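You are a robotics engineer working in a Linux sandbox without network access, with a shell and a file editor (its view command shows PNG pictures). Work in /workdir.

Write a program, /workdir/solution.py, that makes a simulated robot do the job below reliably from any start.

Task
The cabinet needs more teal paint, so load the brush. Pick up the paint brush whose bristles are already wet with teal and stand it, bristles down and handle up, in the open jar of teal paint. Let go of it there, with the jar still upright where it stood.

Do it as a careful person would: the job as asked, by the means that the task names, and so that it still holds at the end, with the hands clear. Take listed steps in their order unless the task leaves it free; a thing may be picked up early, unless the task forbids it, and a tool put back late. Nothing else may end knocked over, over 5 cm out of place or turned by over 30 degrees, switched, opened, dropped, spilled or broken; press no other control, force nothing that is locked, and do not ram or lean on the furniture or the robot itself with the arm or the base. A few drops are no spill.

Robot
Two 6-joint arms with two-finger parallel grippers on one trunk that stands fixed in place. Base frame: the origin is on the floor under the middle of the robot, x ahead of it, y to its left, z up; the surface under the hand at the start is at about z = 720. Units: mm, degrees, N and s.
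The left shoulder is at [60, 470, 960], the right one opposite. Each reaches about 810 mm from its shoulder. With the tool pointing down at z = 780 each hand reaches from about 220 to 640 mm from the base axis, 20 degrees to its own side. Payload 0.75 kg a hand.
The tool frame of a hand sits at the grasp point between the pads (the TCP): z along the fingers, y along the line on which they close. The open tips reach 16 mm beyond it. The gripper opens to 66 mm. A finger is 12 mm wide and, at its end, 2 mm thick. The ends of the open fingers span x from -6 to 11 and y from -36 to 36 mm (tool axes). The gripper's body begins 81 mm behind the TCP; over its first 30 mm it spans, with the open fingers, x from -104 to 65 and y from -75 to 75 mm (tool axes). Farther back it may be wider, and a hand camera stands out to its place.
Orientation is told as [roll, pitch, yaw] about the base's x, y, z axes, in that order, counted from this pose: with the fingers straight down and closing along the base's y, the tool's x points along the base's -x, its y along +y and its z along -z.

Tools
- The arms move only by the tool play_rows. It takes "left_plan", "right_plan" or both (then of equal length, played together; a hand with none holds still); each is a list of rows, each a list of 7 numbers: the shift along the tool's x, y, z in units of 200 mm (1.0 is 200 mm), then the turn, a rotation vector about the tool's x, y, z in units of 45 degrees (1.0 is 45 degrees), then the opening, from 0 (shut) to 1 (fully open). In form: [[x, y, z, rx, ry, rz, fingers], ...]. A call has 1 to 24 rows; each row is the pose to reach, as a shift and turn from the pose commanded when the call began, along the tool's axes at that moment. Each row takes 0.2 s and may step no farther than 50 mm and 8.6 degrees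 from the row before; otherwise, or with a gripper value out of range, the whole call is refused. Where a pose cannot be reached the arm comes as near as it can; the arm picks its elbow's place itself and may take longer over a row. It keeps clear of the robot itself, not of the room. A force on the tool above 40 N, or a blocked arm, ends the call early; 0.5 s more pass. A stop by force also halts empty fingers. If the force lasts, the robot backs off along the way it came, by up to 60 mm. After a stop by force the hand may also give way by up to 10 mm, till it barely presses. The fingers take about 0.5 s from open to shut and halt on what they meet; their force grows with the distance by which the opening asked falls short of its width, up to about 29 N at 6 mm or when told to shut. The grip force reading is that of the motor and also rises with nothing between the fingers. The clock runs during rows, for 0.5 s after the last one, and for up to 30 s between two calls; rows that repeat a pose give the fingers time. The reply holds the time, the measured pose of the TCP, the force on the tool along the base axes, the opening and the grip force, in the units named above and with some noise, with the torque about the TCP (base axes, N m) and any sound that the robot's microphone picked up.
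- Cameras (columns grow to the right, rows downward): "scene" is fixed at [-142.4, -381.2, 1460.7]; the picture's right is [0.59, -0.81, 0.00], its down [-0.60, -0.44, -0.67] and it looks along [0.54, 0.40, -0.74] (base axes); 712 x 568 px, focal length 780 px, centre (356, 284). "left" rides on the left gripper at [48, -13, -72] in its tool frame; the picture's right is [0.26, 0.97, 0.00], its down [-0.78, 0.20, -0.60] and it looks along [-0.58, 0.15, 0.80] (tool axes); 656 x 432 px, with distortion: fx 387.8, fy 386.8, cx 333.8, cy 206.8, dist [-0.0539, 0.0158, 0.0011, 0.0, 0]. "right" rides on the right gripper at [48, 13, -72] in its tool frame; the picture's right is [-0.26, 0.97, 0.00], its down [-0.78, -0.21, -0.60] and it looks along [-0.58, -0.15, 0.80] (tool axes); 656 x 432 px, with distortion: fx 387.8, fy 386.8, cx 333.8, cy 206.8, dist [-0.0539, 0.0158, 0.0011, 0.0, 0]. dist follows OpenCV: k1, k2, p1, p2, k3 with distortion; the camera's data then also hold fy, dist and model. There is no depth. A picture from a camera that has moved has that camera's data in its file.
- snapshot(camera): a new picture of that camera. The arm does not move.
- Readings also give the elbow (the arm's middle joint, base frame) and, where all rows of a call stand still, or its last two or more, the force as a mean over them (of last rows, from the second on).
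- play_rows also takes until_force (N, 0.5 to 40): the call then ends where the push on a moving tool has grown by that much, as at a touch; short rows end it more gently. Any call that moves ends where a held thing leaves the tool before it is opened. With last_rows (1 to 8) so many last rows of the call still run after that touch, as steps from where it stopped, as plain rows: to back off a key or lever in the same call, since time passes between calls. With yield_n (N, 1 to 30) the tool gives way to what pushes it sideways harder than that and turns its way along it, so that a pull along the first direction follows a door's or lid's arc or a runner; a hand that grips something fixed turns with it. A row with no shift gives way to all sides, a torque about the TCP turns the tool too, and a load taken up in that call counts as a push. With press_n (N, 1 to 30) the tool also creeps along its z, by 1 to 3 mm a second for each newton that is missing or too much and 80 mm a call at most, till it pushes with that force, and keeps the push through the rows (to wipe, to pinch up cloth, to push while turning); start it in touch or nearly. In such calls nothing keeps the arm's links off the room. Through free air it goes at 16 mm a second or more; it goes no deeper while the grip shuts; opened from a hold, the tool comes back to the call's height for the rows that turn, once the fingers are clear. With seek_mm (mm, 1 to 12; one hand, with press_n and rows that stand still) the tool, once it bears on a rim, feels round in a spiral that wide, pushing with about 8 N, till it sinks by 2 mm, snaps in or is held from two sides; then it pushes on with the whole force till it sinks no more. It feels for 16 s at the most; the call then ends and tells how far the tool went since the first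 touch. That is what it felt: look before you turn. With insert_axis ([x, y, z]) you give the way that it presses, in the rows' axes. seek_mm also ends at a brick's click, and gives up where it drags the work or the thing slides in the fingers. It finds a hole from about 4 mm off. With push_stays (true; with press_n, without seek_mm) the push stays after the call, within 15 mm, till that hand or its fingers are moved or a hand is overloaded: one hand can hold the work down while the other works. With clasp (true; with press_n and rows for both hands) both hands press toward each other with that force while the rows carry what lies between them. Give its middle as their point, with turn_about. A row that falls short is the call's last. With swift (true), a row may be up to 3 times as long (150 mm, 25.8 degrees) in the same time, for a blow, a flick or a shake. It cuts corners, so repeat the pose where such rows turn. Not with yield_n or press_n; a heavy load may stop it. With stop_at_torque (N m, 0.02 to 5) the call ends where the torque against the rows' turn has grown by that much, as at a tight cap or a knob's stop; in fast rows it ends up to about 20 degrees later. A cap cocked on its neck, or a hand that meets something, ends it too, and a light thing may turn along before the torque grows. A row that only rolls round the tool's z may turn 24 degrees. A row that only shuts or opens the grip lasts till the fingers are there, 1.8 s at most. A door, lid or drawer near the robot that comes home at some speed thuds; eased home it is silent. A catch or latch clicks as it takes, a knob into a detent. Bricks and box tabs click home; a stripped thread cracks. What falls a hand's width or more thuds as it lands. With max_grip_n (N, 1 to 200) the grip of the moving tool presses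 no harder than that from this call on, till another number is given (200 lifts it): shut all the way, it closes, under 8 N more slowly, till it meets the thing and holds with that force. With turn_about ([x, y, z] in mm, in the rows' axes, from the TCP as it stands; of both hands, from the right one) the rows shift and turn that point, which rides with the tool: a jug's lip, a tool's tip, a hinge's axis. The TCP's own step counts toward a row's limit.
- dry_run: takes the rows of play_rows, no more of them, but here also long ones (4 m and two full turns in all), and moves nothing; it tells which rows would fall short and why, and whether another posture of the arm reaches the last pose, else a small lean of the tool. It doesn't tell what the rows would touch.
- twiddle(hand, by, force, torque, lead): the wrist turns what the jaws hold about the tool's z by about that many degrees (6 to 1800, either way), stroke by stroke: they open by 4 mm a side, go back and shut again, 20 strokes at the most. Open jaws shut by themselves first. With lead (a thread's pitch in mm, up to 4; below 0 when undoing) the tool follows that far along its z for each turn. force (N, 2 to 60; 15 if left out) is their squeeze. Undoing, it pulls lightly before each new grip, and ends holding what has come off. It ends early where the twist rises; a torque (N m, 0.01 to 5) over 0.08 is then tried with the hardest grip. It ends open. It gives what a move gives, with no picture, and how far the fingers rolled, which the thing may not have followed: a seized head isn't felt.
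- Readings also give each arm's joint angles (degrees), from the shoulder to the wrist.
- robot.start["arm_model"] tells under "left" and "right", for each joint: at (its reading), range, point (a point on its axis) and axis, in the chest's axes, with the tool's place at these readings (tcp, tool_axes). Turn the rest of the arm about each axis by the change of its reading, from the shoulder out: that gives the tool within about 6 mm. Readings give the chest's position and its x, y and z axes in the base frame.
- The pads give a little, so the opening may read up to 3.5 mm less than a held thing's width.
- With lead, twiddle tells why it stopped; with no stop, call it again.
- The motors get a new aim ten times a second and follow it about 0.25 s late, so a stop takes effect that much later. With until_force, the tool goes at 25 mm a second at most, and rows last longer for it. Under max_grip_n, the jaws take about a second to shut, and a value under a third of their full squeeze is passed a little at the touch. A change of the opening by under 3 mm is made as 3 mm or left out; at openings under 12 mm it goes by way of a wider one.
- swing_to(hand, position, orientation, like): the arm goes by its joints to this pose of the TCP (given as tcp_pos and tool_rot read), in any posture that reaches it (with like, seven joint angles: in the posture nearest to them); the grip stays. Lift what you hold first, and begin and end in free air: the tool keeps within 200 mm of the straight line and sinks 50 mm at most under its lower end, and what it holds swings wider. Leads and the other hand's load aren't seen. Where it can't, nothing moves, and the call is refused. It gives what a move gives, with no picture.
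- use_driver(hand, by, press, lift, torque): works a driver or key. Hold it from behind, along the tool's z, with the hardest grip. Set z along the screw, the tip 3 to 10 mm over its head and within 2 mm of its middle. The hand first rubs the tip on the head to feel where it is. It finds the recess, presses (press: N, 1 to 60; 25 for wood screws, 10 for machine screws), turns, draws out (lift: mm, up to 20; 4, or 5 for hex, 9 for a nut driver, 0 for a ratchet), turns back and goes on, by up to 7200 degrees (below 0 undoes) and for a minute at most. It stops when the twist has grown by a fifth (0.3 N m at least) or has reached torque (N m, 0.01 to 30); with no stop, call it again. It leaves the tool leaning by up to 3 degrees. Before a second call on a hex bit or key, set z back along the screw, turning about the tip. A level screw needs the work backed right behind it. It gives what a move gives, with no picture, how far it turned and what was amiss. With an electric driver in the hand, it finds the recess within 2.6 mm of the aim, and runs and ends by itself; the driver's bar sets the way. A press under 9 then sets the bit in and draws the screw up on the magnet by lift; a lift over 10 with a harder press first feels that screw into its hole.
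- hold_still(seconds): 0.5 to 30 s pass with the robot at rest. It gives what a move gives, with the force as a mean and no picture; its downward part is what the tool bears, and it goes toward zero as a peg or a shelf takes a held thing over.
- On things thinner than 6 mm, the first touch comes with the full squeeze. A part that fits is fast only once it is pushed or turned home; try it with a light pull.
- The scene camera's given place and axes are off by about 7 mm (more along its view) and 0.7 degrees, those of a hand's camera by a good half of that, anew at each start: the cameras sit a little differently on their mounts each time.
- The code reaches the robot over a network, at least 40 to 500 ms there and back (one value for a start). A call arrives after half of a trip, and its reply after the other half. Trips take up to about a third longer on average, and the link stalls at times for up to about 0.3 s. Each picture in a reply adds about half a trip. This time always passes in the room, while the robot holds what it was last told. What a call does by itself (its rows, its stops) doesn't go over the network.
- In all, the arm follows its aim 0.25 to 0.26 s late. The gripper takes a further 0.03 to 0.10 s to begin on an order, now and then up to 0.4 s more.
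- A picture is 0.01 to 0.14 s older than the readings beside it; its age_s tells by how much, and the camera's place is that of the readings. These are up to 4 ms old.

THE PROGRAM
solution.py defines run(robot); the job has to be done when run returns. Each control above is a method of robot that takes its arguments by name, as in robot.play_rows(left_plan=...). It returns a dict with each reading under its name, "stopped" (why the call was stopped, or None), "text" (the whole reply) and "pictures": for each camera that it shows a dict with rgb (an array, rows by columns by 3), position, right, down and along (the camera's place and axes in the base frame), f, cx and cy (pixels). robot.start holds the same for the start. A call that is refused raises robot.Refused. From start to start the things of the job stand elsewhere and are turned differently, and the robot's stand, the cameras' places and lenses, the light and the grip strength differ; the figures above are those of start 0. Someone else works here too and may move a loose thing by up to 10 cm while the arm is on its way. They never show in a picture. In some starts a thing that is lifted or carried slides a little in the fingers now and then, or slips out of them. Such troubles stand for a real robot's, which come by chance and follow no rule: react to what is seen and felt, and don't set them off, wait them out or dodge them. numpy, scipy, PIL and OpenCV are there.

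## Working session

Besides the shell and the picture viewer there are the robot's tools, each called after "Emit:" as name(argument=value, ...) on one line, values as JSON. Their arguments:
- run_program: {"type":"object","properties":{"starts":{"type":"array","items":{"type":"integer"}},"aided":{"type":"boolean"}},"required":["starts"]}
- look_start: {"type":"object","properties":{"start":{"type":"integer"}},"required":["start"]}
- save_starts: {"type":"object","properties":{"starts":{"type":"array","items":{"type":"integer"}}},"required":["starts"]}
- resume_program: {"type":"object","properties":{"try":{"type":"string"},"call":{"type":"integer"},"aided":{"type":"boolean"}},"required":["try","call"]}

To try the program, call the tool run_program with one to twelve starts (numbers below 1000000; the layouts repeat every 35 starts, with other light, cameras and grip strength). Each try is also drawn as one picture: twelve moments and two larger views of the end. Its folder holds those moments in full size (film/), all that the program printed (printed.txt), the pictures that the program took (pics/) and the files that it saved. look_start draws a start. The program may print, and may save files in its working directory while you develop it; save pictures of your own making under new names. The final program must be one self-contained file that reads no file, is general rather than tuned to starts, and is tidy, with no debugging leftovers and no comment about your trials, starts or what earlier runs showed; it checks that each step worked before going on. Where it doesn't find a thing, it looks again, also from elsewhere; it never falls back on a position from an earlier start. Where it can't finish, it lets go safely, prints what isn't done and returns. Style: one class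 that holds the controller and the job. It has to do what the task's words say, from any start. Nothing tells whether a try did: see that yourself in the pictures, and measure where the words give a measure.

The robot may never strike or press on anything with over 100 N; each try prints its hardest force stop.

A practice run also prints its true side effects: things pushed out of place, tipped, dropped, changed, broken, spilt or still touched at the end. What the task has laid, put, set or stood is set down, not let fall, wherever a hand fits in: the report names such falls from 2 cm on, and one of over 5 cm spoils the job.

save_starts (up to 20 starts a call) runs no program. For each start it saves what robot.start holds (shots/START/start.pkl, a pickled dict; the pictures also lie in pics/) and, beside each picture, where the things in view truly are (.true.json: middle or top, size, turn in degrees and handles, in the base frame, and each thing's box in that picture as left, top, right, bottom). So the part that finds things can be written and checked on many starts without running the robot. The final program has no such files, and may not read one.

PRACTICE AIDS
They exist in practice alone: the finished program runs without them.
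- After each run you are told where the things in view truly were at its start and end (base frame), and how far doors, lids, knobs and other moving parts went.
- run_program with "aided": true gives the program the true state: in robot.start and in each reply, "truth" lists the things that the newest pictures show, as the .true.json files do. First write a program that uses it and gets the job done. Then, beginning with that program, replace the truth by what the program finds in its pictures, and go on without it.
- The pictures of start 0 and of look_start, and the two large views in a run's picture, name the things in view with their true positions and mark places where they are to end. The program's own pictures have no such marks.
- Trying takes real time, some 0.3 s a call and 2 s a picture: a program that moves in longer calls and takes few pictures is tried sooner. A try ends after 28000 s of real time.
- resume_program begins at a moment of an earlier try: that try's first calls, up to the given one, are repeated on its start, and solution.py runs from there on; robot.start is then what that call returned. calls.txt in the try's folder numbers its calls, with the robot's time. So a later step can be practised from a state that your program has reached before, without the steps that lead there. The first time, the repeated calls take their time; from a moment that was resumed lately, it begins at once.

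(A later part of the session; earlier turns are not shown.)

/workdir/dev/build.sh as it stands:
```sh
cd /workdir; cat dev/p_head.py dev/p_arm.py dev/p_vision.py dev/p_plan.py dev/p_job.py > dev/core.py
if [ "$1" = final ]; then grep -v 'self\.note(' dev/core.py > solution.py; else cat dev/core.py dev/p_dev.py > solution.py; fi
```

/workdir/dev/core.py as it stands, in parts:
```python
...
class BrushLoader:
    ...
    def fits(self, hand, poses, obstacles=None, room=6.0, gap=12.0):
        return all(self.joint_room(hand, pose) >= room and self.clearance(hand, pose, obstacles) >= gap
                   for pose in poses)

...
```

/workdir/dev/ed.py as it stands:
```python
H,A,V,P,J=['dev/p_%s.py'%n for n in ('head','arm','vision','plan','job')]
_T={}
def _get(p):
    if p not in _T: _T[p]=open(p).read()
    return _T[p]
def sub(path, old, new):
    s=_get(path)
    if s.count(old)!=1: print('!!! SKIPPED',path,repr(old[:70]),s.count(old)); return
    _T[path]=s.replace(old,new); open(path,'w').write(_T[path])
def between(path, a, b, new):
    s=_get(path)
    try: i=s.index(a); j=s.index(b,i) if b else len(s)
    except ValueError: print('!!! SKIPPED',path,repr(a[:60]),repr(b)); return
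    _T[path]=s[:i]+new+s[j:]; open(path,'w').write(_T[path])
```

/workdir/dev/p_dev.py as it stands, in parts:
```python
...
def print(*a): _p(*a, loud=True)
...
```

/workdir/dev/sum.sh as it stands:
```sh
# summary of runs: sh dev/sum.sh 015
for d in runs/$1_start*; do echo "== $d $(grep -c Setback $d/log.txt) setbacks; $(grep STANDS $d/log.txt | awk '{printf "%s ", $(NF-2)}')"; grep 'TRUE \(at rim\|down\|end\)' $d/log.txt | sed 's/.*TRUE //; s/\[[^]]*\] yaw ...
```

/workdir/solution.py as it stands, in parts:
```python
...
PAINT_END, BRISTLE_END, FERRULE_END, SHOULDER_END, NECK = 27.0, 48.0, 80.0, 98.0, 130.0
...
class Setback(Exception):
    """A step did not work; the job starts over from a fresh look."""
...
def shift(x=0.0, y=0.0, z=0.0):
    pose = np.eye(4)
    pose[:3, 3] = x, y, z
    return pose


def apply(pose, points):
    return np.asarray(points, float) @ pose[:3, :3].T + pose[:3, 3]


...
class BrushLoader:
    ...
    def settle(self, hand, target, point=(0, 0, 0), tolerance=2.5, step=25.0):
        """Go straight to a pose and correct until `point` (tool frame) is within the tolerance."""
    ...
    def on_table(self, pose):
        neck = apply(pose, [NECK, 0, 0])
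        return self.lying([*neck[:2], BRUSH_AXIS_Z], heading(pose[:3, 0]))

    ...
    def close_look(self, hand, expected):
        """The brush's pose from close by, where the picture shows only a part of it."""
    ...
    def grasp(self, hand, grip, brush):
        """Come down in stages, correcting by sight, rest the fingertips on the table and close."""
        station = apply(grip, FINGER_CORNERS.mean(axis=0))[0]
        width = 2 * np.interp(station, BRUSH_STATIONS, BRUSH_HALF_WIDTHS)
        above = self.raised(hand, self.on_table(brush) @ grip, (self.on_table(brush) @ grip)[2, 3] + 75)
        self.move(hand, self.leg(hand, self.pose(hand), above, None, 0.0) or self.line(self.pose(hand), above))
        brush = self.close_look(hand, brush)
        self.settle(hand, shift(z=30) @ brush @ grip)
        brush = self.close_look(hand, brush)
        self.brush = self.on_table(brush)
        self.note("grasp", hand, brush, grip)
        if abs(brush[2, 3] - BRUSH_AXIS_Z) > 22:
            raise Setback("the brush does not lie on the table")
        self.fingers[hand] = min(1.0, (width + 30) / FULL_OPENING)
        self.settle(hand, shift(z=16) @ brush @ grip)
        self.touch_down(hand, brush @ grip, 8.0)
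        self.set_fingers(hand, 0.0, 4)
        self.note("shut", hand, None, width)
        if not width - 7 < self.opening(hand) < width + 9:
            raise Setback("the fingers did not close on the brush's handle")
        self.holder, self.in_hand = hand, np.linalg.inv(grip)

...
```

```bash
cd /workdir && ls runs | tail -12 && cut -c1-220 runs/016_start1/log.txt | head -80
```

```text
015_start8
015_start9
016_start1
016_start13
016_start14
016_start16
016_start17
016_start18
016_start20
016_start22
016_start23
016_start3
    TRUE  [324.0, 95.0, 727.0] yaw 123.0 tilt 0 z [719.0, 734.0] jar [394.0, -77.0, 764.0]
    jar scene#0 0.62 
    jarfit scene#0 64.00 [390.7 -69.  722.4]
    brush scene#0 0.96 
    brushfit scene#0 106.00 [337.1  86.3 737.8]
0.0 PLAN right station 133 tilt 25 roll -8 side 1 to [331.  72. 985.] jar [390.7 -69.  720. ] neck [337.1  86.3 727. ] yaw -57
  6.2 mv l n10 to [ 310.  423. 1080.] err [-3.2  1.5  1.5] 0.5d F [11.1, -3.2, 2.9] op 65.9  
  12.7 mv r n26 to [394.  -2. 865.] err [-1.3 -0.6 -5.4] 0.5d F [-15.3, -22.0, -0.1] op 65.9  
    TRUE  [324.0, 95.0, 727.0] yaw 123.0 tilt 0 z [719.0, 734.0] jar [394.0, -77.0, 764.0]
    brush right#1 0.91 
    brushfit right#1 70.00 [332.2  77.4 710.7]
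    TRUE  [324.0, 95.0, 727.0] yaw 123.0 tilt 0 z [719.0, 734.0] jar [394.0, -77.0, 764.0]
    jar scene#2 0.60 
    jarfit scene#2 65.00 [391.2 -69.  723.1]
  15.4 mv r n5 to [332.  74. 815.] err [ 1.1 -1.1 -0.4] 0.3d F [5.7, 7.0, 3.3] op 65.9  
    TRUE  [324.0, 95.0, 727.0] yaw 123.0 tilt 0 z [719.0, 734.0] jar [394.0, -77.0, 764.0]
    brush right#3 0.77 
    brushfit right#3 46.00 [332.3  74.2 724.3]
  16.9 mv r n2 to [333.  70. 768.] err [-0.7 -1.1 -1.9] 0.7d F [-5.5, -7.4, 5.0] op 65.9  
    TRUE  [365.0, 69.0, 727.0] yaw 120.0 tilt 0 z [720.0, 734.0] jar [394.0, -77.0, 764.0]
    brush right#4 0.76 
    brushfit right#4 49.00 [355.6  62.1 724.7]
16.9 GRASP neck [355.6  62.1 724.7] yaw -56.7
  18.2 mv r n2 to [356.  58. 754.] err [1.8 1.8 2.4] 0.7d F [-13.8, -18.1, 6.1] op 45.0  
  19.1 mv r n1 to [356.  58. 754.] err [0.7 0.1 0.7] 0.4d F [3.2, 3.7, 3.5] op 45.0  
  19.9 mv r n1 to [356.  58. 750.] err [-0.2 -1.  -0.9] 0.4d F [3.6, 4.2, 3.3] op 45.0  
  20.7 mv r n1 to [356.  58. 745.] err [ 0.4  0.  -0.8] 0.3d F [-12.4, -17.6, 5.7] op 45.0  
  21.6 mv r n1 to [356.  58. 741.] err [1.2 1.2 2.1] 0.6d F [-12.9, -19.2, 6.3] op 45.0  
  22.4 mv r n1 to [356.  58. 740.] err [0.2 2.4 3.3] 0.7d F [3.0, 4.6, 4.9] op 45.2  
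  23.2 mv r n1 to [356.  58. 740.] err [-0.1  2.   2.6] 0.7d F [8.5, 11.0, 6.1] op 45.6  
  24.1 mv r n1 to [356.  58. 740.] err [-0.8  1.6  2.9] 0.3d F [3.0, 2.8, 9.6] op 46.0  
  24.9 mv r n0 to [356.  58. 738.] err [-0.3  1.1  6.2] 1.7d F [-13.0, -18.1, 7.0] op 45.0  
26.6 SHUT opening 0.0 want 15.2 grip 25.1 tcp [355.7  62.3 747.6] F [-4.1, -5.4, 7.4]
Setback: the fingers did not close on the brush's handle.
  31.8 mv r n9 to [355.  61. 945.] err [-1.  -0.4 -1.8] 0.1d F [-2.5, -1.3, -7.9] op 40.1  
  39.8 mv r n24 to [ 310. -423. 1080.] err [-2.5  1.6  3.2] 1.5d F [0.9, 1.4, -9.7] op 65.9  
    TRUE  [382.0, 57.0, 727.0] yaw 119.0 tilt 0 z [719.0, 734.0] jar [394.0, -77.0, 764.0]
    jar scene#5 0.67 
    jarfit scene#5 64.00 [390.4 -69.  722. ]
    brush scene#5 0.96 
    brushfit scene#5 99.00 [392.8  48.1 737.9]
39.8 PLAN left station 130 tilt 10 roll 8 side 1 to [369.  78. 985.] jar [390.4 -69.  720. ] neck [392.8  48.1 727. ] yaw -60
  49.4 mv l n24 to [402.  31. 907.] err [ 5.9 -0.7 -8.9] 1.1d F [2.8, -1.3, 5.5] op 65.9  
    TRUE  [382.0, 57.0, 727.0] yaw 119.0 tilt 0 z [719.0, 734.0] jar [394.0, -77.0, 764.0]
    brush left#6 0.82 
    brushfit left#6 94.00 [385.6  26.3 739.2]
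    TRUE  [382.0, 57.0, 727.0] yaw 119.0 tilt 0 z [719.0, 734.0] jar [394.0, -77.0, 764.0]
    jarrefit scene#7 63.00 [391.2 -69.1 723.1]
  52.2 mv l n6 to [386.  29. 814.] err [-1.2  0.   0.2] 0.1d F [-19.7, 24.9, 1.4] op 65.9  
    TRUE  [382.0, 57.0, 727.0] yaw 119.0 tilt 0 z [719.0, 734.0] jar [394.0, -77.0, 764.0]
    brush left#8 0.85 
    brushfit left#8 56.00 [392.3  28.7 734.1]
  53.7 mv l n2 to [394.  30. 776.] err [ 2.7  2.5 -0.1] 0.4d F [-18.5, 21.6, 4.5] op 65.9  
  54.5 mv l n1 to [394.  30. 776.] err [-0.2 -2.2 -3.1] 0.7d F [-1.0, 1.9, 1.8] op 65.9  
  55.3 mv l n1 to [394.  30. 776.] err [-0.9  1.5  0.4] 0.7d F [-11.9, 15.6, -1.4] op 65.9  
    TRUE  [382.0, 57.0, 727.0] yaw 119.0 tilt 0 z [719.0, 734.0] jar [394.0, -77.0, 764.0]
    brush left#9 0.93 
    brushfit left#9 60.00 [392.   28.2 732.9]
55.3 GRASP neck [392.   28.2 732.9] yaw -57.1
  57.1 mv l n1 to [393.  29. 761.] err [-1.3  1.2 -3.8] 0.5d F [5.0, -5.5, 5.2] op 45.0  
  57.9 mv l n1 to [393.  29. 761.] err [-1.4  1.7 -3.9] 0.2d F [-12.2, 15.1, 1.5] op 45.0  
  58.8 mv l n1 to [393.  29. 761.] err [ 1.3 -1.6  4.4] 0.1d F [-19.4, 24.8, 3.9] op 45.0  
  59.6 mv l n1 to [393.  29. 761.] err [ 0.   0.3 -2.9] 0.3d F [16.8, -19.6, -3.6] op 45.0  
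  60.4 mv l n1 to [393.  29. 753.] err [-0.6  0.2  0.4] 0.3d F [-9.0, 12.3, 3.8] op 45.0  
  61.3 mv l n1 to [393.  29. 751.] err [-0.1 -1.3  0.2] 0.1d F [-21.0, 24.6, 4.8] op 45.0  
  62.1 mv l n1 to [393.  29. 748.] err [0.9 0.1 1.9] 0.4d F [4.5, -6.1, 3.2] op 45.0  
  62.9 mv l n1 to [393.  29. 747.] err [-0.5 -0.3  2.1] 0.4d F [1.0, -3.1, 1.6] op 45.0  
  63.8 mv l n1 to [393.  29. 746.] err [-1.3  1.4 -4.1] 0.3d F [20.0, -24.6, -1.8] op 44.8  
  64.6 mv l n1 to [393.  29. 739.] err [0.2 0.3 3.1] 0.3d F [-20.7, 23.8, 6.5] op 44.8  
  65.4 mv l n1 to [393.  29. 739.] err [ 1.5 -0.9  2.8] 0.4d F [-5.9, 7.4, 16.8] op 44.5  
  66.3 mv l n0 to [393.  29. 745.] err [ 1.4 -0.7 -3.1] 0.6d F [12.5, -16.1, 7.9] op 44.6  
67.9 SHUT opening 17.9 want 15.3 grip 32.6 tcp [395.7  29.3 741.6] F [2.3, -2.1, 6.5]
  71.8 mv l n16 to [369.  78. 985.] err [-1.4 -0.2 -5.7] 0.9d F [-0.3, 0.5, -8.9] op 17.3  
    TRUE  [356.0, 105.0, 965.0] yaw 116.0 tilt 7 z [954.0, 976.0] jar [394.0, -77.0, 764.0]
    jarrefit scene#10 59.00 [391.2 -69.2 723.1]
  76.3 mv l n16 to [392. -65. 975.] err [ 0.1 -2.7  2.8] 0.7d F [-14.8, 11.5, 1.8] op 17.3  
  80.7 mv r n19 to [ 433. -311.  955.] err [ -3.5   1.8 -13.2] 1.6d F [4.8, -1.4, 6.2] op 65.9  
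    TRUE  [392.0, -81.0, 951.0] yaw 27.0 tilt 88 z [836.0, 1066.0] tip along -0.4 across 2.7 jar [394.0, -77.0, 764.0]
    jar right#11 0.75 
    jarfit right#11 77.00 [375.5 -78.6 716.2]
```

```bash
cd /workdir && sh dev/sum.sh 016; cut -c1-200 runs/016_start3/log.txt | grep -v '^    \(jar\|brush\|held\)' | tail -90
```

```text
== runs/016_start1 1 setbacks; 0.93 0.99 
at rim  101 tilt 87 z [743, 972] tip along 23.1 across -7.7 jar [394, -77, 764]
down  88 tilt 86 z [724, 952] tip along 23.1 across 0.1 jar [394, -77, 764]
end  88 tilt 86 z [724, 952] tip along 23.1 across 0.1 jar [394, -77, 764]
== runs/016_start13 0 setbacks; 0.99 0.92 
at rim  25 tilt 87 z [742, 971] tip along 20.6 across 9.7 jar [259, -72, 764]
down  37 tilt 87 z [725, 954] tip along 21.8 across 5.3 jar [257, -74, 764]
end  45 tilt 84 z [724, 952] tip along 19.9 across 0.7 jar [257, -74, 764]
== runs/016_start14 0 setbacks; 0.92 1.00 
at rim  -176 tilt 85 z [743, 971] tip along 20.9 across -3.2 jar [414, -48, 764]
down  171 tilt 82 z [723, 952] tip along 16.1 across 3 jar [414, -48, 764]
end  177 tilt 51 z [729, 915] tip along -32.7 across 0 jar [414, -48, 764]
== runs/016_start16 0 setbacks; 0.81 0.92 
at rim  41 tilt 86 z [744, 973] tip along 21.4 across 6.3 jar [238, -124, 764]
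down  45 tilt 84 z [724, 953] tip along 19.2 across 5.7 jar [238, -124, 764]
end  58 tilt 51 z [729, 914] tip along -33.2 across 0.5 jar [238, -124, 764]
== runs/016_start17 0 setbacks; 0.96 0.98 
at rim  59 tilt 87 z [741, 970] tip along 22.2 across 7.6 jar [369, -103, 764]
down  64 tilt 86 z [724, 953] tip along 22.1 across 4.6 jar [370, -104, 764]
end  77 tilt 85 z [724, 952] tip along 21.1 across -1 jar [370, -104, 764]
== runs/016_start18 1 setbacks; 0.88 1.00 
at rim  -162 tilt 86 z [745, 974] tip along 21.5 across -0.1 jar [572, 12, 764]
down  -159 tilt 84 z [724, 952] tip along 17.1 across -2.6 jar [573, 11, 764]
end  -172 tilt 51 z [728, 915] tip along -32.3 across 0.5 jar [572, 11, 764]
== runs/016_start20 0 setbacks; 0.90 0.96 
at rim  -49 tilt 85 z [746, 974] tip along 18.9 across 2.7 jar [258, -237, 764]
down  -52 tilt 84 z [723, 952] tip along 18.3 across 3 jar [258, -237, 764]
end  -43 tilt 51 z [729, 914] tip along -32.8 across 0.8 jar [258, -237, 764]
== runs/016_start22 0 setbacks; 0.94 1.00 
at rim  -86 tilt 87 z [739, 968] tip along 19.5 across -8.8 jar [554, -42, 764]
down  -102 tilt 87 z [724, 952] tip along 23.1 across -2 jar [555, -41, 764]
end  -104 tilt 85 z [724, 952] tip along 21.1 across -0.5 jar [555, -41, 764]
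== runs/016_start23 2 setbacks; 0.77 1.00 
at rim  141 tilt 87 z [742, 971] tip along 21 across 6.4 jar [364, -237, 764]
down  153 tilt 85 z [724, 952] tip along 18.7 across -1.1 jar [364, -237, 764]
end  154 tilt 51 z [729, 915] tip along -32.4 across -0.8 jar [364, -237, 764]
== runs/016_start3 1 setbacks; 0.95 0.94 
at rim  9 tilt 87 z [740, 971] tip along 13.7 across 22.2 jar [270, -46, 764]
down  13 tilt 87 z [724, 954] tip along 12.5 across 22.4 jar [269, -49, 764]
end  62 tilt 51 z [730, 915] tip along -32.8 across -0.8 jar [270, -49, 764]
  49.1 mv l n0 to [354. 196. 733.] err [ 1.  -1.2  3.7] 0.5d F [-7.8, 7.3, 5.9] op 45.0  
50.6 SHUT opening 15.5 want 15.3 grip 30.4 tcp [354.5 195.6 736.2] F [-7.4, 6.5, 5.5]
  54.4 mv l n16 to [372. 208. 985.] err [0.4 0.1 4.2] 0.4d F [-1.1, -0.4, -9.8] op 15.5  
    TRUE  [382.0, 198.0, 983.0] yaw -45.0 tilt 5 z [970.0, 995.0] jar [271.0, -41.0, 764.0]
  60.7 mv l n22 to [288. -32. 976.] err [ 0.1 -0.8 -6.4] 0.7d F [3.6, -2.7, 3.3] op 15.5  
  63.6 mv r n11 to [ 183. -216.  986.] err [ 3.7 -1.  -4.1] 1.2d F [1.9, -0.5, 6.7] op 65.9  
    TRUE  [304.0, -38.0, 978.0] yaw -174.0 tilt 91 z [863.0, 1092.0] tip along 35.1 across -0.5 jar [271.0, -41.0, 764.0]
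  69.4 mv r n24 to [ 410. -248.  955.] err [ 2.3  1.2 -1.3] 0.3d F [3.2, 1.6, 5.7] op 65.9  
    TRUE  [304.0, -38.0, 976.0] yaw -177.0 tilt 91 z [861.0, 1091.0] tip along 35.1 across 1.3 jar [271.0, -41.0, 764.0]
    TRUE  [304.0, -38.0, 976.0] yaw -177.0 tilt 91 z [861.0, 1091.0] tip along 35.1 across 1.3 jar [271.0, -41.0, 764.0]
69.4 JOINT ['right', 'right', 'scene'] agree 20 change [-3.1  5.   2.4 -0.1 -8.1 -0.2]
69.4 JOINT ['right', 'right', 'scene'] agree 150 change [24.  29.3 34.7  0.8 -6.9  1.4]
69.4 JOINT ['right', 'right', 'scene'] agree 149 change [24.  29.3 34.7  1.  -6.9  1.4]
  72.7 mv l n5 to [249. -43. 933.] err [ 0.5 -0.3  2.4] 0.9d F [12.4, -13.8, -7.1] op 15.5  
    TRUE  [266.0, -50.0, 942.0] yaw 59.0 tilt 85 z [827.0, 1056.0] tip along 0.4 across 0.3 jar [271.0, -41.0, 764.0]
    TRUE  [266.0, -50.0, 942.0] yaw 59.0 tilt 85 z [827.0, 1056.0] tip along 0.4 across 0.3 jar [271.0, -41.0, 764.0]
72.7 JOINT ['right', 'scene'] agree 129 change [-4.1  2.1 -1.1  0.4  1.1  1.4]
72.7 JOINT ['right', 'scene'] agree 125 change [-4.3  2.1 -1.1  1.3  1.1  1.4]
72.7 JOINT ['right', 'scene'] agree 125 change [-4.3  2.1 -1.1  1.4  1.1  1.4]
72.7 STAGE 0.0 miss 2.0 tip-jar [  1.1   0.1 109.6] axis [ -3.  -7. 100.]
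  75.2 mv l n3 to [247. -42. 901.] err [0.7 0.4 1.1] 0.4d F [2.7, -2.7, 5.0] op 15.5  
    TRUE  [267.0, -49.0, 907.0] yaw 50.0 tilt 85 z [792.0, 1021.0] tip along -1.2 across 2.1 jar [271.0, -41.0, 764.0]
    TRUE  [267.0, -49.0, 906.0] yaw 51.0 tilt 85 z [792.0, 1021.0] tip along -1.2 across 1.9 jar [271.0, -41.0, 764.0]
75.2 JOINT ['right', 'scene'] agree 121 change [-1.4  2.1 -0.8  0.4  0.2 -0. ]
75.2 JOINT ['right', 'scene'] agree 126 change [-1.9  2.1 -0.8  1.7  0.2 -0.1]
75.2 JOINT ['right', 'scene'] agree 126 change [-1.9  2.1 -0.8  1.7  0.2 -0.1]
75.2 STAGE 29.0 miss 2.7 tip-jar [ 2.7 -0.2 74.8] axis [ -4.  -6. 100.]
  77.5 mv l n4 to [239. -52. 858.] err [ 0.5 -1.2  1.2] 0.5d F [-7.9, 13.3, 4.1] op 15.1  
    TRUE  [260.0, -63.0, 865.0] yaw 59.0 tilt 82 z [751.0, 979.0] tip along 8.7 across 1.9 jar [271.0, -41.0, 764.0]
    TRUE  [260.0, -63.0, 864.0] yaw 59.0 tilt 82 z [750.0, 978.0] tip along 8.7 across 1.9 jar [271.0, -41.0, 764.0]
77.5 JOINT ['right', 'scene'] agree 102 change [-0.9  1.2 -2.9  0.8  4.5  1. ]
77.5 JOINT ['right', 'scene'] agree 99 change [ 3.8  3.3 -4.2  2.2  3.7 -0.8]
77.5 JOINT ['right', 'scene'] agree 103 change [ 2.4  2.2 -3.6  2.5  4.2  0.3]
77.5 STAGE 80.0 miss 6.1 tip-jar [-4.6 -6.3 31.9] axis [ -5. -13.  99.]
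  79.7 mv l n1 to [239. -50. 860.] err [ 0.4 -0.6  0.3] 0.2d F [2.0, -4.1, 4.0] op 15.5  
    TRUE  [261.0, -61.0, 867.0] yaw 31.0 tilt 86 z [752.0, 982.0] tip along 10.9 across 12.0 jar [271.0, -41.0, 764.0]
    TRUE  [261.0, -61.0, 867.0] yaw 31.0 tilt 86 z [752.0, 982.0] tip along 10.9 across 12.0 jar [271.0, -41.0, 764.0]
79.7 JOINT ['right', 'scene'] agree 108 change [2.  0.8 0.8 0.8 0.4 0. ]
79.7 JOINT ['right'] agree 71 change [2.  1.1 0.7 3.1 1.4 1.7]
79.7 JOINT ['right', 'scene'] agree 111 change [2.1 0.8 0.9 3.3 0.5 0. ]
79.7 STAGE 80.0 miss 2.7 tip-jar [ -4.6 -11.7  33.6] axis [ -4.  -6. 100.]
  82.4 mv l n4 to [234. -56. 850.] err [-0.7  1.1 -0.5] 0.3d F [-9.2, 11.9, 5.4] op 15.5  
    TRUE  [256.0, -67.0, 856.0] yaw 27.0 tilt 86 z [741.0, 971.0] tip along 17.2 across 16.4 jar [271.0, -41.0, 764.0]
    TRUE  [256.0, -67.0, 856.0] yaw 26.0 tilt 86 z [741.0, 971.0] tip along 16.9 across 16.8 jar [271.0, -41.0, 764.0]
82.4 JOINT ['right'] agree 65 change [-0.  -0.8  0.3  0.6  0.4  0.8]
82.4 JOINT ['right'] agree 70 change [-0.1 -1.5  0.7  2.4  0.6  1.4]
82.4 JOINT ['right'] agree 70 change [-0.1 -1.6  0.7  2.4  0.7  1.5]
82.4 STAGE 80.0 miss 4.0 tip-jar [-13.3 -15.5  22.5] axis [ -2.  -6. 100.]
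  84.2 mv l n1 to [235. -57. 850.] err [-0.6  0.1 -0.4] 0.3d F [-11.0, 13.6, 6.8] op 15.5  
    TRUE  [256.0, -68.0, 856.0] yaw 20.0 tilt 86 z [741.0, 971.0] tip along 13.8 across 18.7 jar [270.0, -43.0, 764.0]
    TRUE  [256.0, -68.0, 856.0] yaw 19.0 tilt 86 z [741.0, 971.0] tip along 13.4 across 19.1 jar [270.0, -43.0, 764.0]
84.2 JOINT ['right'] agree 69 change [-0.3  0.3  2.1  0.4  0.3  0.6]
84.2 JOINT ['right'] agree 71 change [-0.4 -0.2  2.3  1.5  0.7  1.4]
84.2 JOINT ['right'] agree 71 change [-0.5 -0.3  2.4  1.5  0.7  1.4]
84.2 STAGE 80.0 miss 3.1 tip-jar [-11.  -15.4  22.4] axis [ -2.  -6. 100.]
  86.1 mv l n1 to [234. -59. 850.] err [0.5 0.2 1. ] 0.3d F [-4.9, 9.1, 6.3] op 15.5  
    TRUE  [257.0, -70.0, 857.0] yaw 11.0 tilt 87 z [742.0, 973.0] tip along 11.6 across 22.1 jar [270.0, -45.0, 764.0]
    TRUE  [257.0, -70.0, 858.0] yaw 10.0 tilt 87 z [742.0, 973.0] tip along 11.0 across 21.4 jar [270.0, -46.0, 764.0]
86.1 JOINT ['right'] agree 71 change [0.3 0.8 1.5 0.3 0.3 0.2]
86.1 JOINT ['right'] agree 70 change [0.3 0.5 1.7 1.1 0.5 0.6]
86.1 JOINT ['right'] agree 70 change [0.3 0.5 1.7 1.1 0.5 0.6]
86.1 STAGE 80.0 miss 2.7 tip-jar [ -9.  -16.5  24.4] axis [ -3.  -6. 100.]
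  87.5 mv l n1 to [232. -59. 849.] err [-0.1  0.4 -0.3] 0.2d F [-9.1, 13.3, 6.8] op 15.5  
    TRUE  [255.0, -71.0, 856.0] yaw 9.0 tilt 87 z [740.0, 971.0] tip along 12.8 across 22.3 jar [270.0, -46.0, 764.0]
    TRUE  [254.0, -71.0, 855.0] yaw 9.0 tilt 87 z [740.0, 971.0] tip along 13.7 across 22.2 jar [270.0, -46.0, 764.0]
87.5 JOINT ['right'] agree 70 change [ 0.1 -0.5  0.4  0.2  0.   0.2]
87.5 JOINT ['right'] agree 70 change [ 0.1 -1.3  0.8  0.8  0.1  0.4]
87.5 JOINT ['right'] agree 70 change [ 0.1 -1.4  0.8  0.8  0.1  0.3]
87.5 STAGE 80.0 miss 1.9 tip-jar [-11.4 -16.7  22.9] axis [ -3.  -6. 100.]
    TRUE at rim [254.0, -71.0, 855.0] yaw 9.0 tilt 87 z [740.0, 971.0] tip along 13.7 across 22.2 jar [270.0, -46.0, 764.0]
  89.3 mv l n1 to [232. -61. 844.] err [-1.2 -1.   1. ] 0.3d F [-8.2, 15.2, 7.5] op 15.5  
  90.2 mv l n1 to [232. -61. 841.] err [-1.2 -0.2 -1. ] 0.5d F [-6.7, 8.7, 5.7] op 15.5  
  90.9 mv l n1 to [232. -61. 836.] err [ 1.  -0.5  1.7] 0.5d F [-6.0, 7.9, 6.1] op 15.5  
  91.7 mv l n1 to [232. -61. 834.] err [-0.2 -0.3 -0.4] 0.3d F [-10.2, 11.9, 6.1] op 15.5  
  92.5 mv l n1 to [232. -61. 831.] err [-0.1 -0.6  1.6] 0.4d F [-1.3, 2.1, 5.9] op 15.5  
  93.2 mv l n1 to [232. -61. 829.] err [ 0.6 -1.2  3.1] 0.5d F [-1.8, 3.5, 8.2] op 15.5  
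  94.0 mv l n1 to [232. -61. 830.] err [ 0.6 -1.2  2.9] 0.4d F [3.2, -1.8, 8.2] op 15.5  
  94.8 mv l n0 to [232. -61. 829.] err [ 0.6 -1.6  3.2] 0.4d F [1.8, 1.5, 4.4] op 15.5  
    TRUE down [256.0, -75.0, 839.0] yaw 13.0 tilt 87 z [724.0, 954.0] tip along 12.5 across 22.4 jar [269.0, -49.0, 764.0]
    TRUE released [259.0, -75.0, 838.0] yaw 55.0 tilt 84 z [724.0, 953.0] tip along 15.7 across 5.9 jar [270.0, -49.0, 764.0]
  99.4 mv l n6 to [269.  -6. 852.] err [ 0.1 -2.8  6.1] 0.7d F [10.1, -11.9, -10.1] op 44.3  
    TRUE  [251.0, -83.0, 822.0] yaw 62.0 tilt 51 z [730.0, 915.0] tip along -32.8 across -0.8 jar [270.0, -49.0, 764.0]
    TRUE  [251.0, -83.0, 822.0] yaw 62.0 tilt 51 z [730.0, 915.0] tip along -32.8 across -0.8 jar [270.0, -49.0, 764.0]
100.8 STANDS ['right'] score 0.95 lean 40
  106.8 mv l n23 to [ 310.  423. 1080.] err [-4.3  0.8  4.7] 0.9d F [11.5, -2.0, 7.8] op 65.9  
  112.5 mv r n23 to [ 310. -423. 1080.] err [-3.  -1.5  9.4] 1.5d F [-1.2, 0.6, -8.7] op 65.9  
    TRUE  [251.0, -83.0, 822.0] yaw 62.0 tilt 51 z [730.0, 915.0] tip along -32.8 across -0.8 jar [270.0, -49.0, 764.0]
112.5 STANDS ['scene'] score 0.94 lean 28
    TRUE end [251.0, -83.0, 822.0] yaw 62.0 tilt 51 z [730.0, 915.0] tip along -32.8 across -0.8 jar [270.0, -49.0, 764.0]
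Done: the brush stands in the jar.
```

```bash
cd /workdir && cat > dev/gl.py <<'E'
import glob,re,numpy as np
for f in sorted(glob.glob('runs/01[3-9]_*/log.txt')):
    L=open(f).read().split('\n'); fits=[]
    for l in L:
        m=re.match(r'\s+brushfit (left|right)#\d+ [\d.]+ \[(.*)\]',l)
        if m: fits.append(np.array(m.group(2).split(),float))
        if ' GRASP ' in l:
            a,b,c=fits[-3:]
            print(f.split('/')[1],'outlook->75: %.1f'%np.linalg.norm((b-a)[:2]),' 75->30: %.1f'%np.linalg.norm((c-b)[:2]), end=' ')
        if ' SHUT ' in l: print(l.split('grip')[0])
E
python3 dev/gl.py
```

```text
014_start0 outlook->75: 3.9  75->30: 1.7 30.5 SHUT opening 15.6 want 15.2 
014_start12 outlook->75: 2.8  75->30: 2.1 75.9 SHUT opening 15.5 want 15.2 
014_start26 outlook->75: 2.9  75->30: 2.1 20.1 SHUT opening 38.3 want 38.0 
014_start26 outlook->75: 4.1  75->30: 2.0 44.1 SHUT opening 37.3 want 38.0 
014_start26 outlook->75: 3.2  75->30: 2.3 76.0 SHUT opening 15.8 want 15.3 
014_start26 outlook->75: 2.7  75->30: 2.6 103.1 SHUT opening 15.5 want 15.3 
014_start31 outlook->75: 4.5  75->30: 4.9 27.5 SHUT opening 15.5 want 15.2 
014_start31 outlook->75: 12.3  75->30: 5.0 59.1 SHUT opening 15.5 want 15.2 
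014_start33 outlook->75: 5.7  75->30: 1.2 27.6 SHUT opening 35.1 want 36.5 
014_start33 outlook->75: 6.9  75->30: 0.4 64.8 SHUT opening 16.8 want 15.2 
014_start4 outlook->75: 5.2  75->30: 3.0 23.4 SHUT opening 15.7 want 15.3 
014_start5 outlook->75: 9.9  75->30: 0.9 36.8 SHUT opening 15.8 want 15.3 
014_start7 outlook->75: 8.1  75->30: 2.5 44.1 SHUT opening 15.5 want 15.2 
015_start10 outlook->75: 18.9  75->30: 6.0 35.2 SHUT opening 17.4 want 15.3 
015_start11 outlook->75: 4.0  75->30: 0.5 27.2 SHUT opening 16.9 want 15.3 
015_start15 outlook->75: 5.7  75->30: 4.3 40.3 SHUT opening 15.4 want 15.2 
015_start19 outlook->75: 8.7  75->30: 3.8 28.2 SHUT opening 15.7 want 15.3 
015_start21 outlook->75: 3.2  75->30: 1.6 37.0 SHUT opening 16.5 want 15.2 
015_start3 outlook->75: 17.3  75->30: 7.9 19.2 SHUT opening 15.5 want 15.3 
015_start8 outlook->75: 8.4  75->30: 2.5 25.5 SHUT opening 16.1 want 15.2 
015_start9 outlook->75: 7.1  75->30: 1.8 22.9 SHUT opening 15.6 want 15.2 
016_start1 outlook->75: 3.2  75->30: 26.3 26.6 SHUT opening 0.0 want 15.2 
016_start1 outlook->75: 7.1  75->30: 0.6 67.9 SHUT opening 17.9 want 15.3 
016_start13 outlook->75: 8.7  75->30: 1.0 26.7 SHUT opening 15.5 want 15.2 
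016_start14 outlook->75: 9.6  75->30: 2.8 30.0 SHUT opening 17.4 want 15.3 
016_start16 outlook->75: 10.9  75->30: 3.6 21.6 SHUT opening 15.7 want 15.2 
016_start17 outlook->75: 9.5  75->30: 2.8 28.9 SHUT opening 15.8 want 15.2 
016_start18 outlook->75: 6.0  75->30: 3.3 47.9 SHUT opening 15.6 want 15.2 
016_start20 outlook->75: 6.9  75->30: 4.1 28.3 SHUT opening 16.3 want 15.2 
016_start22 outlook->75: 5.4  75->30: 5.0 26.2 SHUT opening 15.8 want 15.3 
016_start23 outlook->75: 2.3  75->30: 1.1 53.6 SHUT opening 36.9 want 36.5 
016_start23 outlook->75: 10.7  75->30: 5.2 102.9 SHUT opening 16.6 want 15.2 
016_start23 outlook->75: 10.3  75->30: 5.3 144.9 SHUT opening 17.7 want 15.2 
016_start3 outlook->75: 17.0  75->30: 7.7 21.2 SHUT opening 15.5 want 15.3 
016_start3 outlook->75: 18.9  75->30: 8.6 50.6 SHUT opening 15.5 want 15.3 
```

```bash
cd /workdir && python3 - <<'E'
exec(open('dev/ed.py').read())
sub(J,'''        brush = self.close_look(hand, brush)
        self.settle(hand, shift(z=30) @ brush @ grip)
        brush = self.close_look(hand, brush)
        self.brush = self.on_table(brush)
        self.note("grasp", hand, brush, grip)
''','''        before = self.close_look(hand, brush)
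        self.settle(hand, shift(z=30) @ before @ grip)
        brush = self.close_look(hand, before)
        self.brush = self.on_table(brush)
        self.note("grasp", hand, brush, grip)
        if np.linalg.norm(apply(brush - before, [NECK, 0, 0])[:2]) > 14:
            raise Setback("the brush has been moved under the hand")
''')
E
sh dev/build.sh && python3 -c "import ast;ast.parse(open('solution.py').read())"
```

```text
(no output)
```

Emit:
run_program(starts=[2,6,24,25,27,28,29,30,32,34], aided=true)

```text
start 2: the program ran to its end; ended at 104 s after 86 calls; force stops 0; side effects: none; picture: runs/017_start2/film.png
truly, at the start (base frame, mm): wet paint brush middle [306.0, 146.0, 727.0], turned 142.0 degrees; teal paint jar middle [374.0, -73.0, 764.0], turned 87.0 degrees; teal paint jar lid middle [475.0, -205.0, 727.0], turned -90.0 degrees; used stir stick middle [440.0, 300.0, 722.0], turned -85.0 degrees; water mister trigger middle [690.0, 369.0, 900.0], turned to -0.0 degrees (shut 0.0, open 20.0); sanding block middle [550.0, 330.0, 735.0], turned -75.0 degrees
truly, at the end (base frame, mm): wet paint brush middle [404.0, -82.0, 838.0], turned 162.0 degrees; teal paint jar middle [376.0, -74.0, 764.0], turned 87.0 degrees; black rag middle [470.0, -457.0, 734.0], its own corners [[495.0, -451.0, 721.0], [501.0, -396.0, 721.0], [393.0, -424.0, 721.0], [474.0, -555.0, 721.0]], 42% lying open; used stir stick middle [440.0, 300.0, 722.0], turned -85.0 degrees; coral paint jar middle [459.0, -639.0, 754.0], turned -50.0 degrees; pink rag middle [556.0, -498.0, 734.0], its own corners [[552.0, -523.0, 721.0], [498.0, -535.0, 721.0], [516.0, -424.0, 721.0], [654.0, -493.0, 721.0]], 42% lying open; sanding block middle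 [550.0, 330.0, 735.0], turned -75.0 degrees; teal paint jar lid middle [475.0, -205.0, 727.0], turned -90.0 degrees
truly, parts that move: water mister trigger turns from 0 (shut) to 20 (open) degrees: -0 at the start, -0 to -0 on the way, -0 at the end; mirror door turns from 0 (shut) to 120 (open) degrees: 0 at the start, 0 to 0 on the way, 0 at the end
Setback: the brush slipped out of the fingers.
Done: the brush stands in the jar.

start 6: the program ran to its end; ended at 260 s after 204 calls; force stops 0; side effects: none; picture: runs/017_start6/film.png
truly, at the start (base frame, mm): wet paint brush middle [306.0, 210.0, 727.0], turned -24.0 degrees; teal paint jar middle [250.0, -113.0, 764.0], turned 8.0 degrees; teal paint jar lid middle [476.0, -175.0, 727.0], turned -90.0 degrees; used stir stick middle [441.0, 330.0, 722.0], turned -85.0 degrees
truly, at the end (base frame, mm): wet paint brush middle [264.0, -163.0, 820.0], turned 101.0 degrees; teal paint jar middle [256.0, -126.0, 764.0], turned 7.0 degrees; used stir stick middle [441.0, 330.0, 722.0], turned -85.0 degrees; black rag middle [520.0, -457.0, 734.0], its own corners [[545.0, -451.0, 721.0], [551.0, -396.0, 721.0], [443.0, -424.0, 721.0], [524.0, -555.0, 721.0]], 42% lying open; sanding block middle [551.0, 360.0, 735.0], turned -75.0 degrees; coral paint jar middle [509.0, -639.0, 754.0], turned -50.0 degrees
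Setback: the brush slipped out of the fingers.
Setback: the brush slipped out of the fingers.
Setback: the brush slipped out of the fingers.
Moving the brush to where it can be taken by its neck.
Setback: the brush slipped out of the fingers.
Setback: the brush slipped out of the fingers.
Done: the brush stands in the jar.

start 24: the program ran to its end; ended at 100 s after 80 calls; force stops 0; side effects: none; picture: runs/017_start24/film.png
truly, at the start (base frame, mm): wet paint brush middle [359.0, 158.0, 727.0], turned 144.0 degrees; teal paint jar middle [265.0, -43.0, 764.0], turned 74.0 degrees; teal paint jar lid middle [475.0, -97.0, 727.0], turned -90.0 degrees; used stir stick middle [440.0, 408.0, 722.0], turned -85.0 degrees; water mister trigger middle [690.0, 369.0, 900.0], turned to -0.0 degrees (shut 0.0, open 20.0)
truly, at the end (base frame, mm): wet paint brush middle [244.0, -66.0, 838.0], turned 46.0 degrees; teal paint jar middle [265.0, -43.0, 764.0], turned 74.0 degrees; used stir stick middle [440.0, 408.0, 722.0], turned -85.0 degrees; black rag middle [470.0, -457.0, 734.0], its own corners [[495.0, -451.0, 721.0], [501.0, -396.0, 721.0], [393.0, -424.0, 721.0], [474.0, -555.0, 721.0]], 42% lying open; sanding block middle [550.0, 438.0, 735.0], turned -75.0 degrees; coral paint jar middle [459.0, -639.0, 754.0], turned -50.0 degrees; pink rag middle [555.0, -498.0, 734.0], its own corners [[552.0, -524.0, 721.0], [498.0, -535.0, 721.0], [516.0, -424.0, 721.0], [654.0, -493.0, 721.0]], 42% lying open
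truly, parts that move: water mister trigger turns from 0 (shut) to 20 (open) degrees: -0 at the start, -0 to -0 on the way, -0 at the end
Setback: the brush is not under the hand.
Done: the brush stands in the jar.

start 25: the program ran to its end; ended at 106 s after 68 calls; force stops 0; side effects: none; picture: runs/017_start25/film.png
truly, at the start (base frame, mm): wet paint brush middle [384.0, 63.0, 727.0], turned 37.0 degrees; teal paint jar middle [343.0, -134.0, 764.0], turned -91.0 degrees; used stir stick middle [492.0, 380.0, 722.0], turned -85.0 degrees; teal paint jar lid middle [527.0, -125.0, 727.0], turned -90.0 degrees
truly, at the end (base frame, mm): wet paint brush middle [322.0, -114.0, 838.0], turned -44.0 degrees; teal paint jar middle [343.0, -134.0, 764.0], turned -91.0 degrees; black rag middle [470.0, -407.0, 734.0], its own corners [[495.0, -401.0, 721.0], [501.0, -346.0, 721.0], [393.0, -374.0, 721.0], [474.0, -505.0, 721.0]], 42% lying open; coral paint jar middle [459.0, -589.0, 754.0], turned -50.0 degrees; used stir stick middle [492.0, 380.0, 722.0], turned -85.0 degrees; pink rag middle [555.0, -448.0, 734.0], its own corners [[552.0, -474.0, 721.0], [498.0, -485.0, 721.0], [516.0, -374.0, 721.0], [654.0, -443.0, 721.0]], 42% lying open
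truly, parts that move: mirror door turns from 0 (shut) to 120 (open) degrees: 0 at the start, 0 to 0 on the way, 0 at the end
Done: the brush stands in the jar.

start 27: the program ran to its end; ended at 77 s after 65 calls; force stops 0; side effects: none; picture: runs/017_start27/film.png
truly, at the start (base frame, mm): wet paint brush middle [364.0, 120.0, 727.0], turned -106.0 degrees; teal paint jar middle [350.0, -126.0, 764.0], turned -138.0 degrees
truly, at the end (base frame, mm): wet paint brush middle [383.0, -147.0, 818.0], turned 144.0 degrees; teal paint jar middle [353.0, -126.0, 764.0], turned -140.0 degrees; used stir stick middle [540.0, 350.0, 722.0], turned -85.0 degrees; black rag middle [570.0, -407.0, 734.0], its own corners [[595.0, -401.0, 721.0], [601.0, -346.0, 721.0], [493.0, -374.0, 721.0], [574.0, -505.0, 721.0]], 42% lying open; coral paint jar middle [559.0, -589.0, 754.0], turned -50.0 degrees
truly, parts that move: mirror door turns from 0 (shut) to 120 (open) degrees: 0 at the start, 0 to 0 on the way, 0 at the end
Done: the brush stands in the jar.

start 28: the program ran to its end; ended at 138 s after 80 calls; force stops 0; side effects: none; picture: runs/017_start28/film.png
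truly, at the start (base frame, mm): wet paint brush middle [412.0, 121.0, 727.0], turned -140.0 degrees; teal paint jar middle [461.0, -87.0, 764.0], turned -140.0 degrees
truly, at the end (base frame, mm): wet paint brush middle [577.0, -107.0, 727.0], turned -104.0 degrees; teal paint jar middle [461.0, -87.0, 764.0], turned -140.0 degrees
truly, parts that move: mirror door turns from 0 (shut) to 120 (open) degrees: 0 at the start, 0 to 0 on the way, 0 at the end
Setback: the brush slipped out of the fingers.
Setback: the held brush is not seen.
Setback: the held brush is not seen.
Setback: the brush slipped out of the fingers.
Done: the brush stands in the jar.

start 29: the program ran to its end; ended at 80 s after 67 calls; force stops 0; side effects: none; picture: runs/017_start29/film.png
truly, at the start (base frame, mm): wet paint brush middle [310.0, 10.0, 727.0], turned -83.0 degrees; teal paint jar middle [343.0, -214.0, 764.0], turned -158.0 degrees; teal paint jar lid middle [525.0, -217.0, 727.0], turned -90.0 degrees; black rag middle [520.0, -407.0, 734.0], its own corners [[545.0, -401.0, 721.0], [551.0, -346.0, 721.0], [443.0, -374.0, 721.0], [524.0, -505.0, 721.0]], 42% lying open; pink rag middle [605.0, -448.0, 734.0], its own corners [[602.0, -474.0, 721.0], [548.0, -485.0, 721.0], [566.0, -374.0, 721.0], [704.0, -443.0, 721.0]], 42% lying open; used stir stick middle [490.0, 288.0, 722.0], turned -85.0 degrees; coral paint jar middle [509.0, -589.0, 754.0], turned -50.0 degrees; mirror door middle [829.0, -348.0, 971.0], turned to 0.0 degrees (shut 0.0, open 120.0); narrow paint brush middle [692.0, 90.0, 725.0], turned -94.0 degrees
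truly, at the end (base frame, mm): wet paint brush middle [359.0, -250.0, 822.0], turned 113.0 degrees; teal paint jar middle [343.0, -214.0, 764.0], turned -158.0 degrees; black rag middle [520.0, -407.0, 734.0], its own corners [[545.0, -401.0, 721.0], [551.0, -346.0, 721.0], [443.0, -374.0, 721.0], [524.0, -505.0, 721.0]], 42% lying open; coral paint jar middle [509.0, -589.0, 754.0], turned -50.0 degrees
truly, parts that move: mirror door turns from 0 (shut) to 120 (open) degrees: 0 at the start, 0 to 0 on the way, 0 at the end
Done: the brush stands in the jar.

start 30: the program ran to its end; ended at 74 s after 62 calls; force stops 0; side effects: none; picture: runs/017_start30/film.png
truly, at the start (base frame, mm): wet paint brush middle [462.0, 235.0, 727.0], turned 168.0 degrees; teal paint jar middle [366.0, -25.0, 764.0], turned 171.0 degrees; teal paint jar lid middle [532.0, -125.0, 727.0], turned -90.0 degrees
truly, at the end (base frame, mm): wet paint brush middle [409.0, -26.0, 822.0], turned 177.0 degrees; teal paint jar middle [370.0, -25.0, 764.0], turned 175.0 degrees; black rag middle [470.0, -407.0, 734.0], its own corners [[495.0, -401.0, 721.0], [501.0, -346.0, 721.0], [393.0, -374.0, 721.0], [474.0, -505.0, 721.0]], 42% lying open; coral paint jar middle [459.0, -589.0, 754.0], turned -50.0 degrees; used stir stick middle [497.0, 380.0, 722.0], turned -85.0 degrees; pink rag middle [556.0, -448.0, 734.0], its own corners [[552.0, -473.0, 721.0], [498.0, -485.0, 721.0], [516.0, -374.0, 721.0], [654.0, -443.0, 721.0]], 42% lying open
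truly, parts that move: water mister trigger turns from 0 (shut) to 20 (open) degrees: -0 at the start, -0 to -0 on the way, -0 at the end; mirror door turns from 0 (shut) to 120 (open) degrees: 0 at the start, 0 to 0 on the way, 0 at the end
Done: the brush stands in the jar.

start 32: the program ran to its end; ended at 89 s after 66 calls; force stops 0; side effects: none; picture: runs/017_start32/film.png
truly, at the start (base frame, mm): wet paint brush middle [311.0, 222.0, 727.0], turned 136.0 degrees; teal paint jar middle [386.0, 31.0, 764.0], turned -35.0 degrees; narrow paint brush middle [434.0, 474.0, 725.0], turned -49.0 degrees; wide paint brush middle [483.0, 522.0, 728.0], turned -37.0 degrees; teal paint jar lid middle [533.0, 139.0, 727.0], turned -45.0 degrees; mirror door middle [832.0, 269.0, 971.0], turned to 0.0 degrees (shut 0.0, open 120.0); sanding block middle [208.0, 570.0, 735.0], turned -30.0 degrees; used stir stick middle [151.0, 471.0, 722.0], turned -40.0 degrees; black rag middle [655.0, 9.0, 734.0], its own corners [[669.0, 31.0, 721.0], [634.0, 75.0, 721.0], [578.0, -22.0, 721.0], [728.0, -57.0, 721.0]], 42% lying open
truly, at the end (base frame, mm): wet paint brush middle [425.0, 26.0, 822.0], turned 173.0 degrees; teal paint jar middle [386.0, 31.0, 764.0], turned -35.0 degrees; narrow paint brush middle [434.0, 474.0, 725.0], turned -49.0 degrees; sanding block middle [208.0, 570.0, 735.0], turned -30.0 degrees; used stir stick middle [151.0, 471.0, 722.0], turned -40.0 degrees; wide paint brush middle [483.0, 522.0, 728.0], turned -37.0 degrees
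truly, parts that move: mirror door turns from 0 (shut) to 120 (open) degrees: 0 at the start, 0 to 0 on the way, 0 at the end
Done: the brush stands in the jar.

start 34: the program ran to its end; ended at 86 s after 64 calls; force stops 0; side effects: none; picture: runs/017_start34/film.png
truly, at the start (base frame, mm): wet paint brush middle [373.0, 105.0, 727.0], turned -156.0 degrees; teal paint jar middle [349.0, -96.0, 764.0], turned -77.0 degrees; teal paint jar lid middle [520.0, -125.0, 727.0], turned -90.0 degrees; black rag middle [470.0, -407.0, 734.0], its own corners [[495.0, -401.0, 721.0], [501.0, -346.0, 721.0], [393.0, -374.0, 721.0], [474.0, -505.0, 721.0]], 42% lying open; used stir stick middle [485.0, 380.0, 722.0], turned -85.0 degrees
truly, at the end (base frame, mm): wet paint brush middle [381.0, -106.0, 838.0], turned 166.0 degrees; teal paint jar middle [350.0, -99.0, 764.0], turned -75.0 degrees; black rag middle [470.0, -407.0, 734.0], its own corners [[495.0, -401.0, 721.0], [501.0, -346.0, 721.0], [393.0, -374.0, 721.0], [474.0, -505.0, 721.0]], 42% lying open; coral paint jar middle [459.0, -589.0, 754.0], turned -50.0 degrees; pink rag middle [556.0, -448.0, 734.0], its own corners [[552.0, -473.0, 721.0], [498.0, -485.0, 721.0], [516.0, -374.0, 721.0], [654.0, -443.0, 721.0]], 42% lying open
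truly, parts that move: mirror door turns from 0 (shut) to 120 (open) degrees: 0 at the start, 0 to 0 on the way, 0 at the end; water mister trigger turns from 0 (shut) to 20 (open) degrees: -0 at the start, -0 to -0 on the way, -0 at the end
Done: the brush stands in the jar.
```

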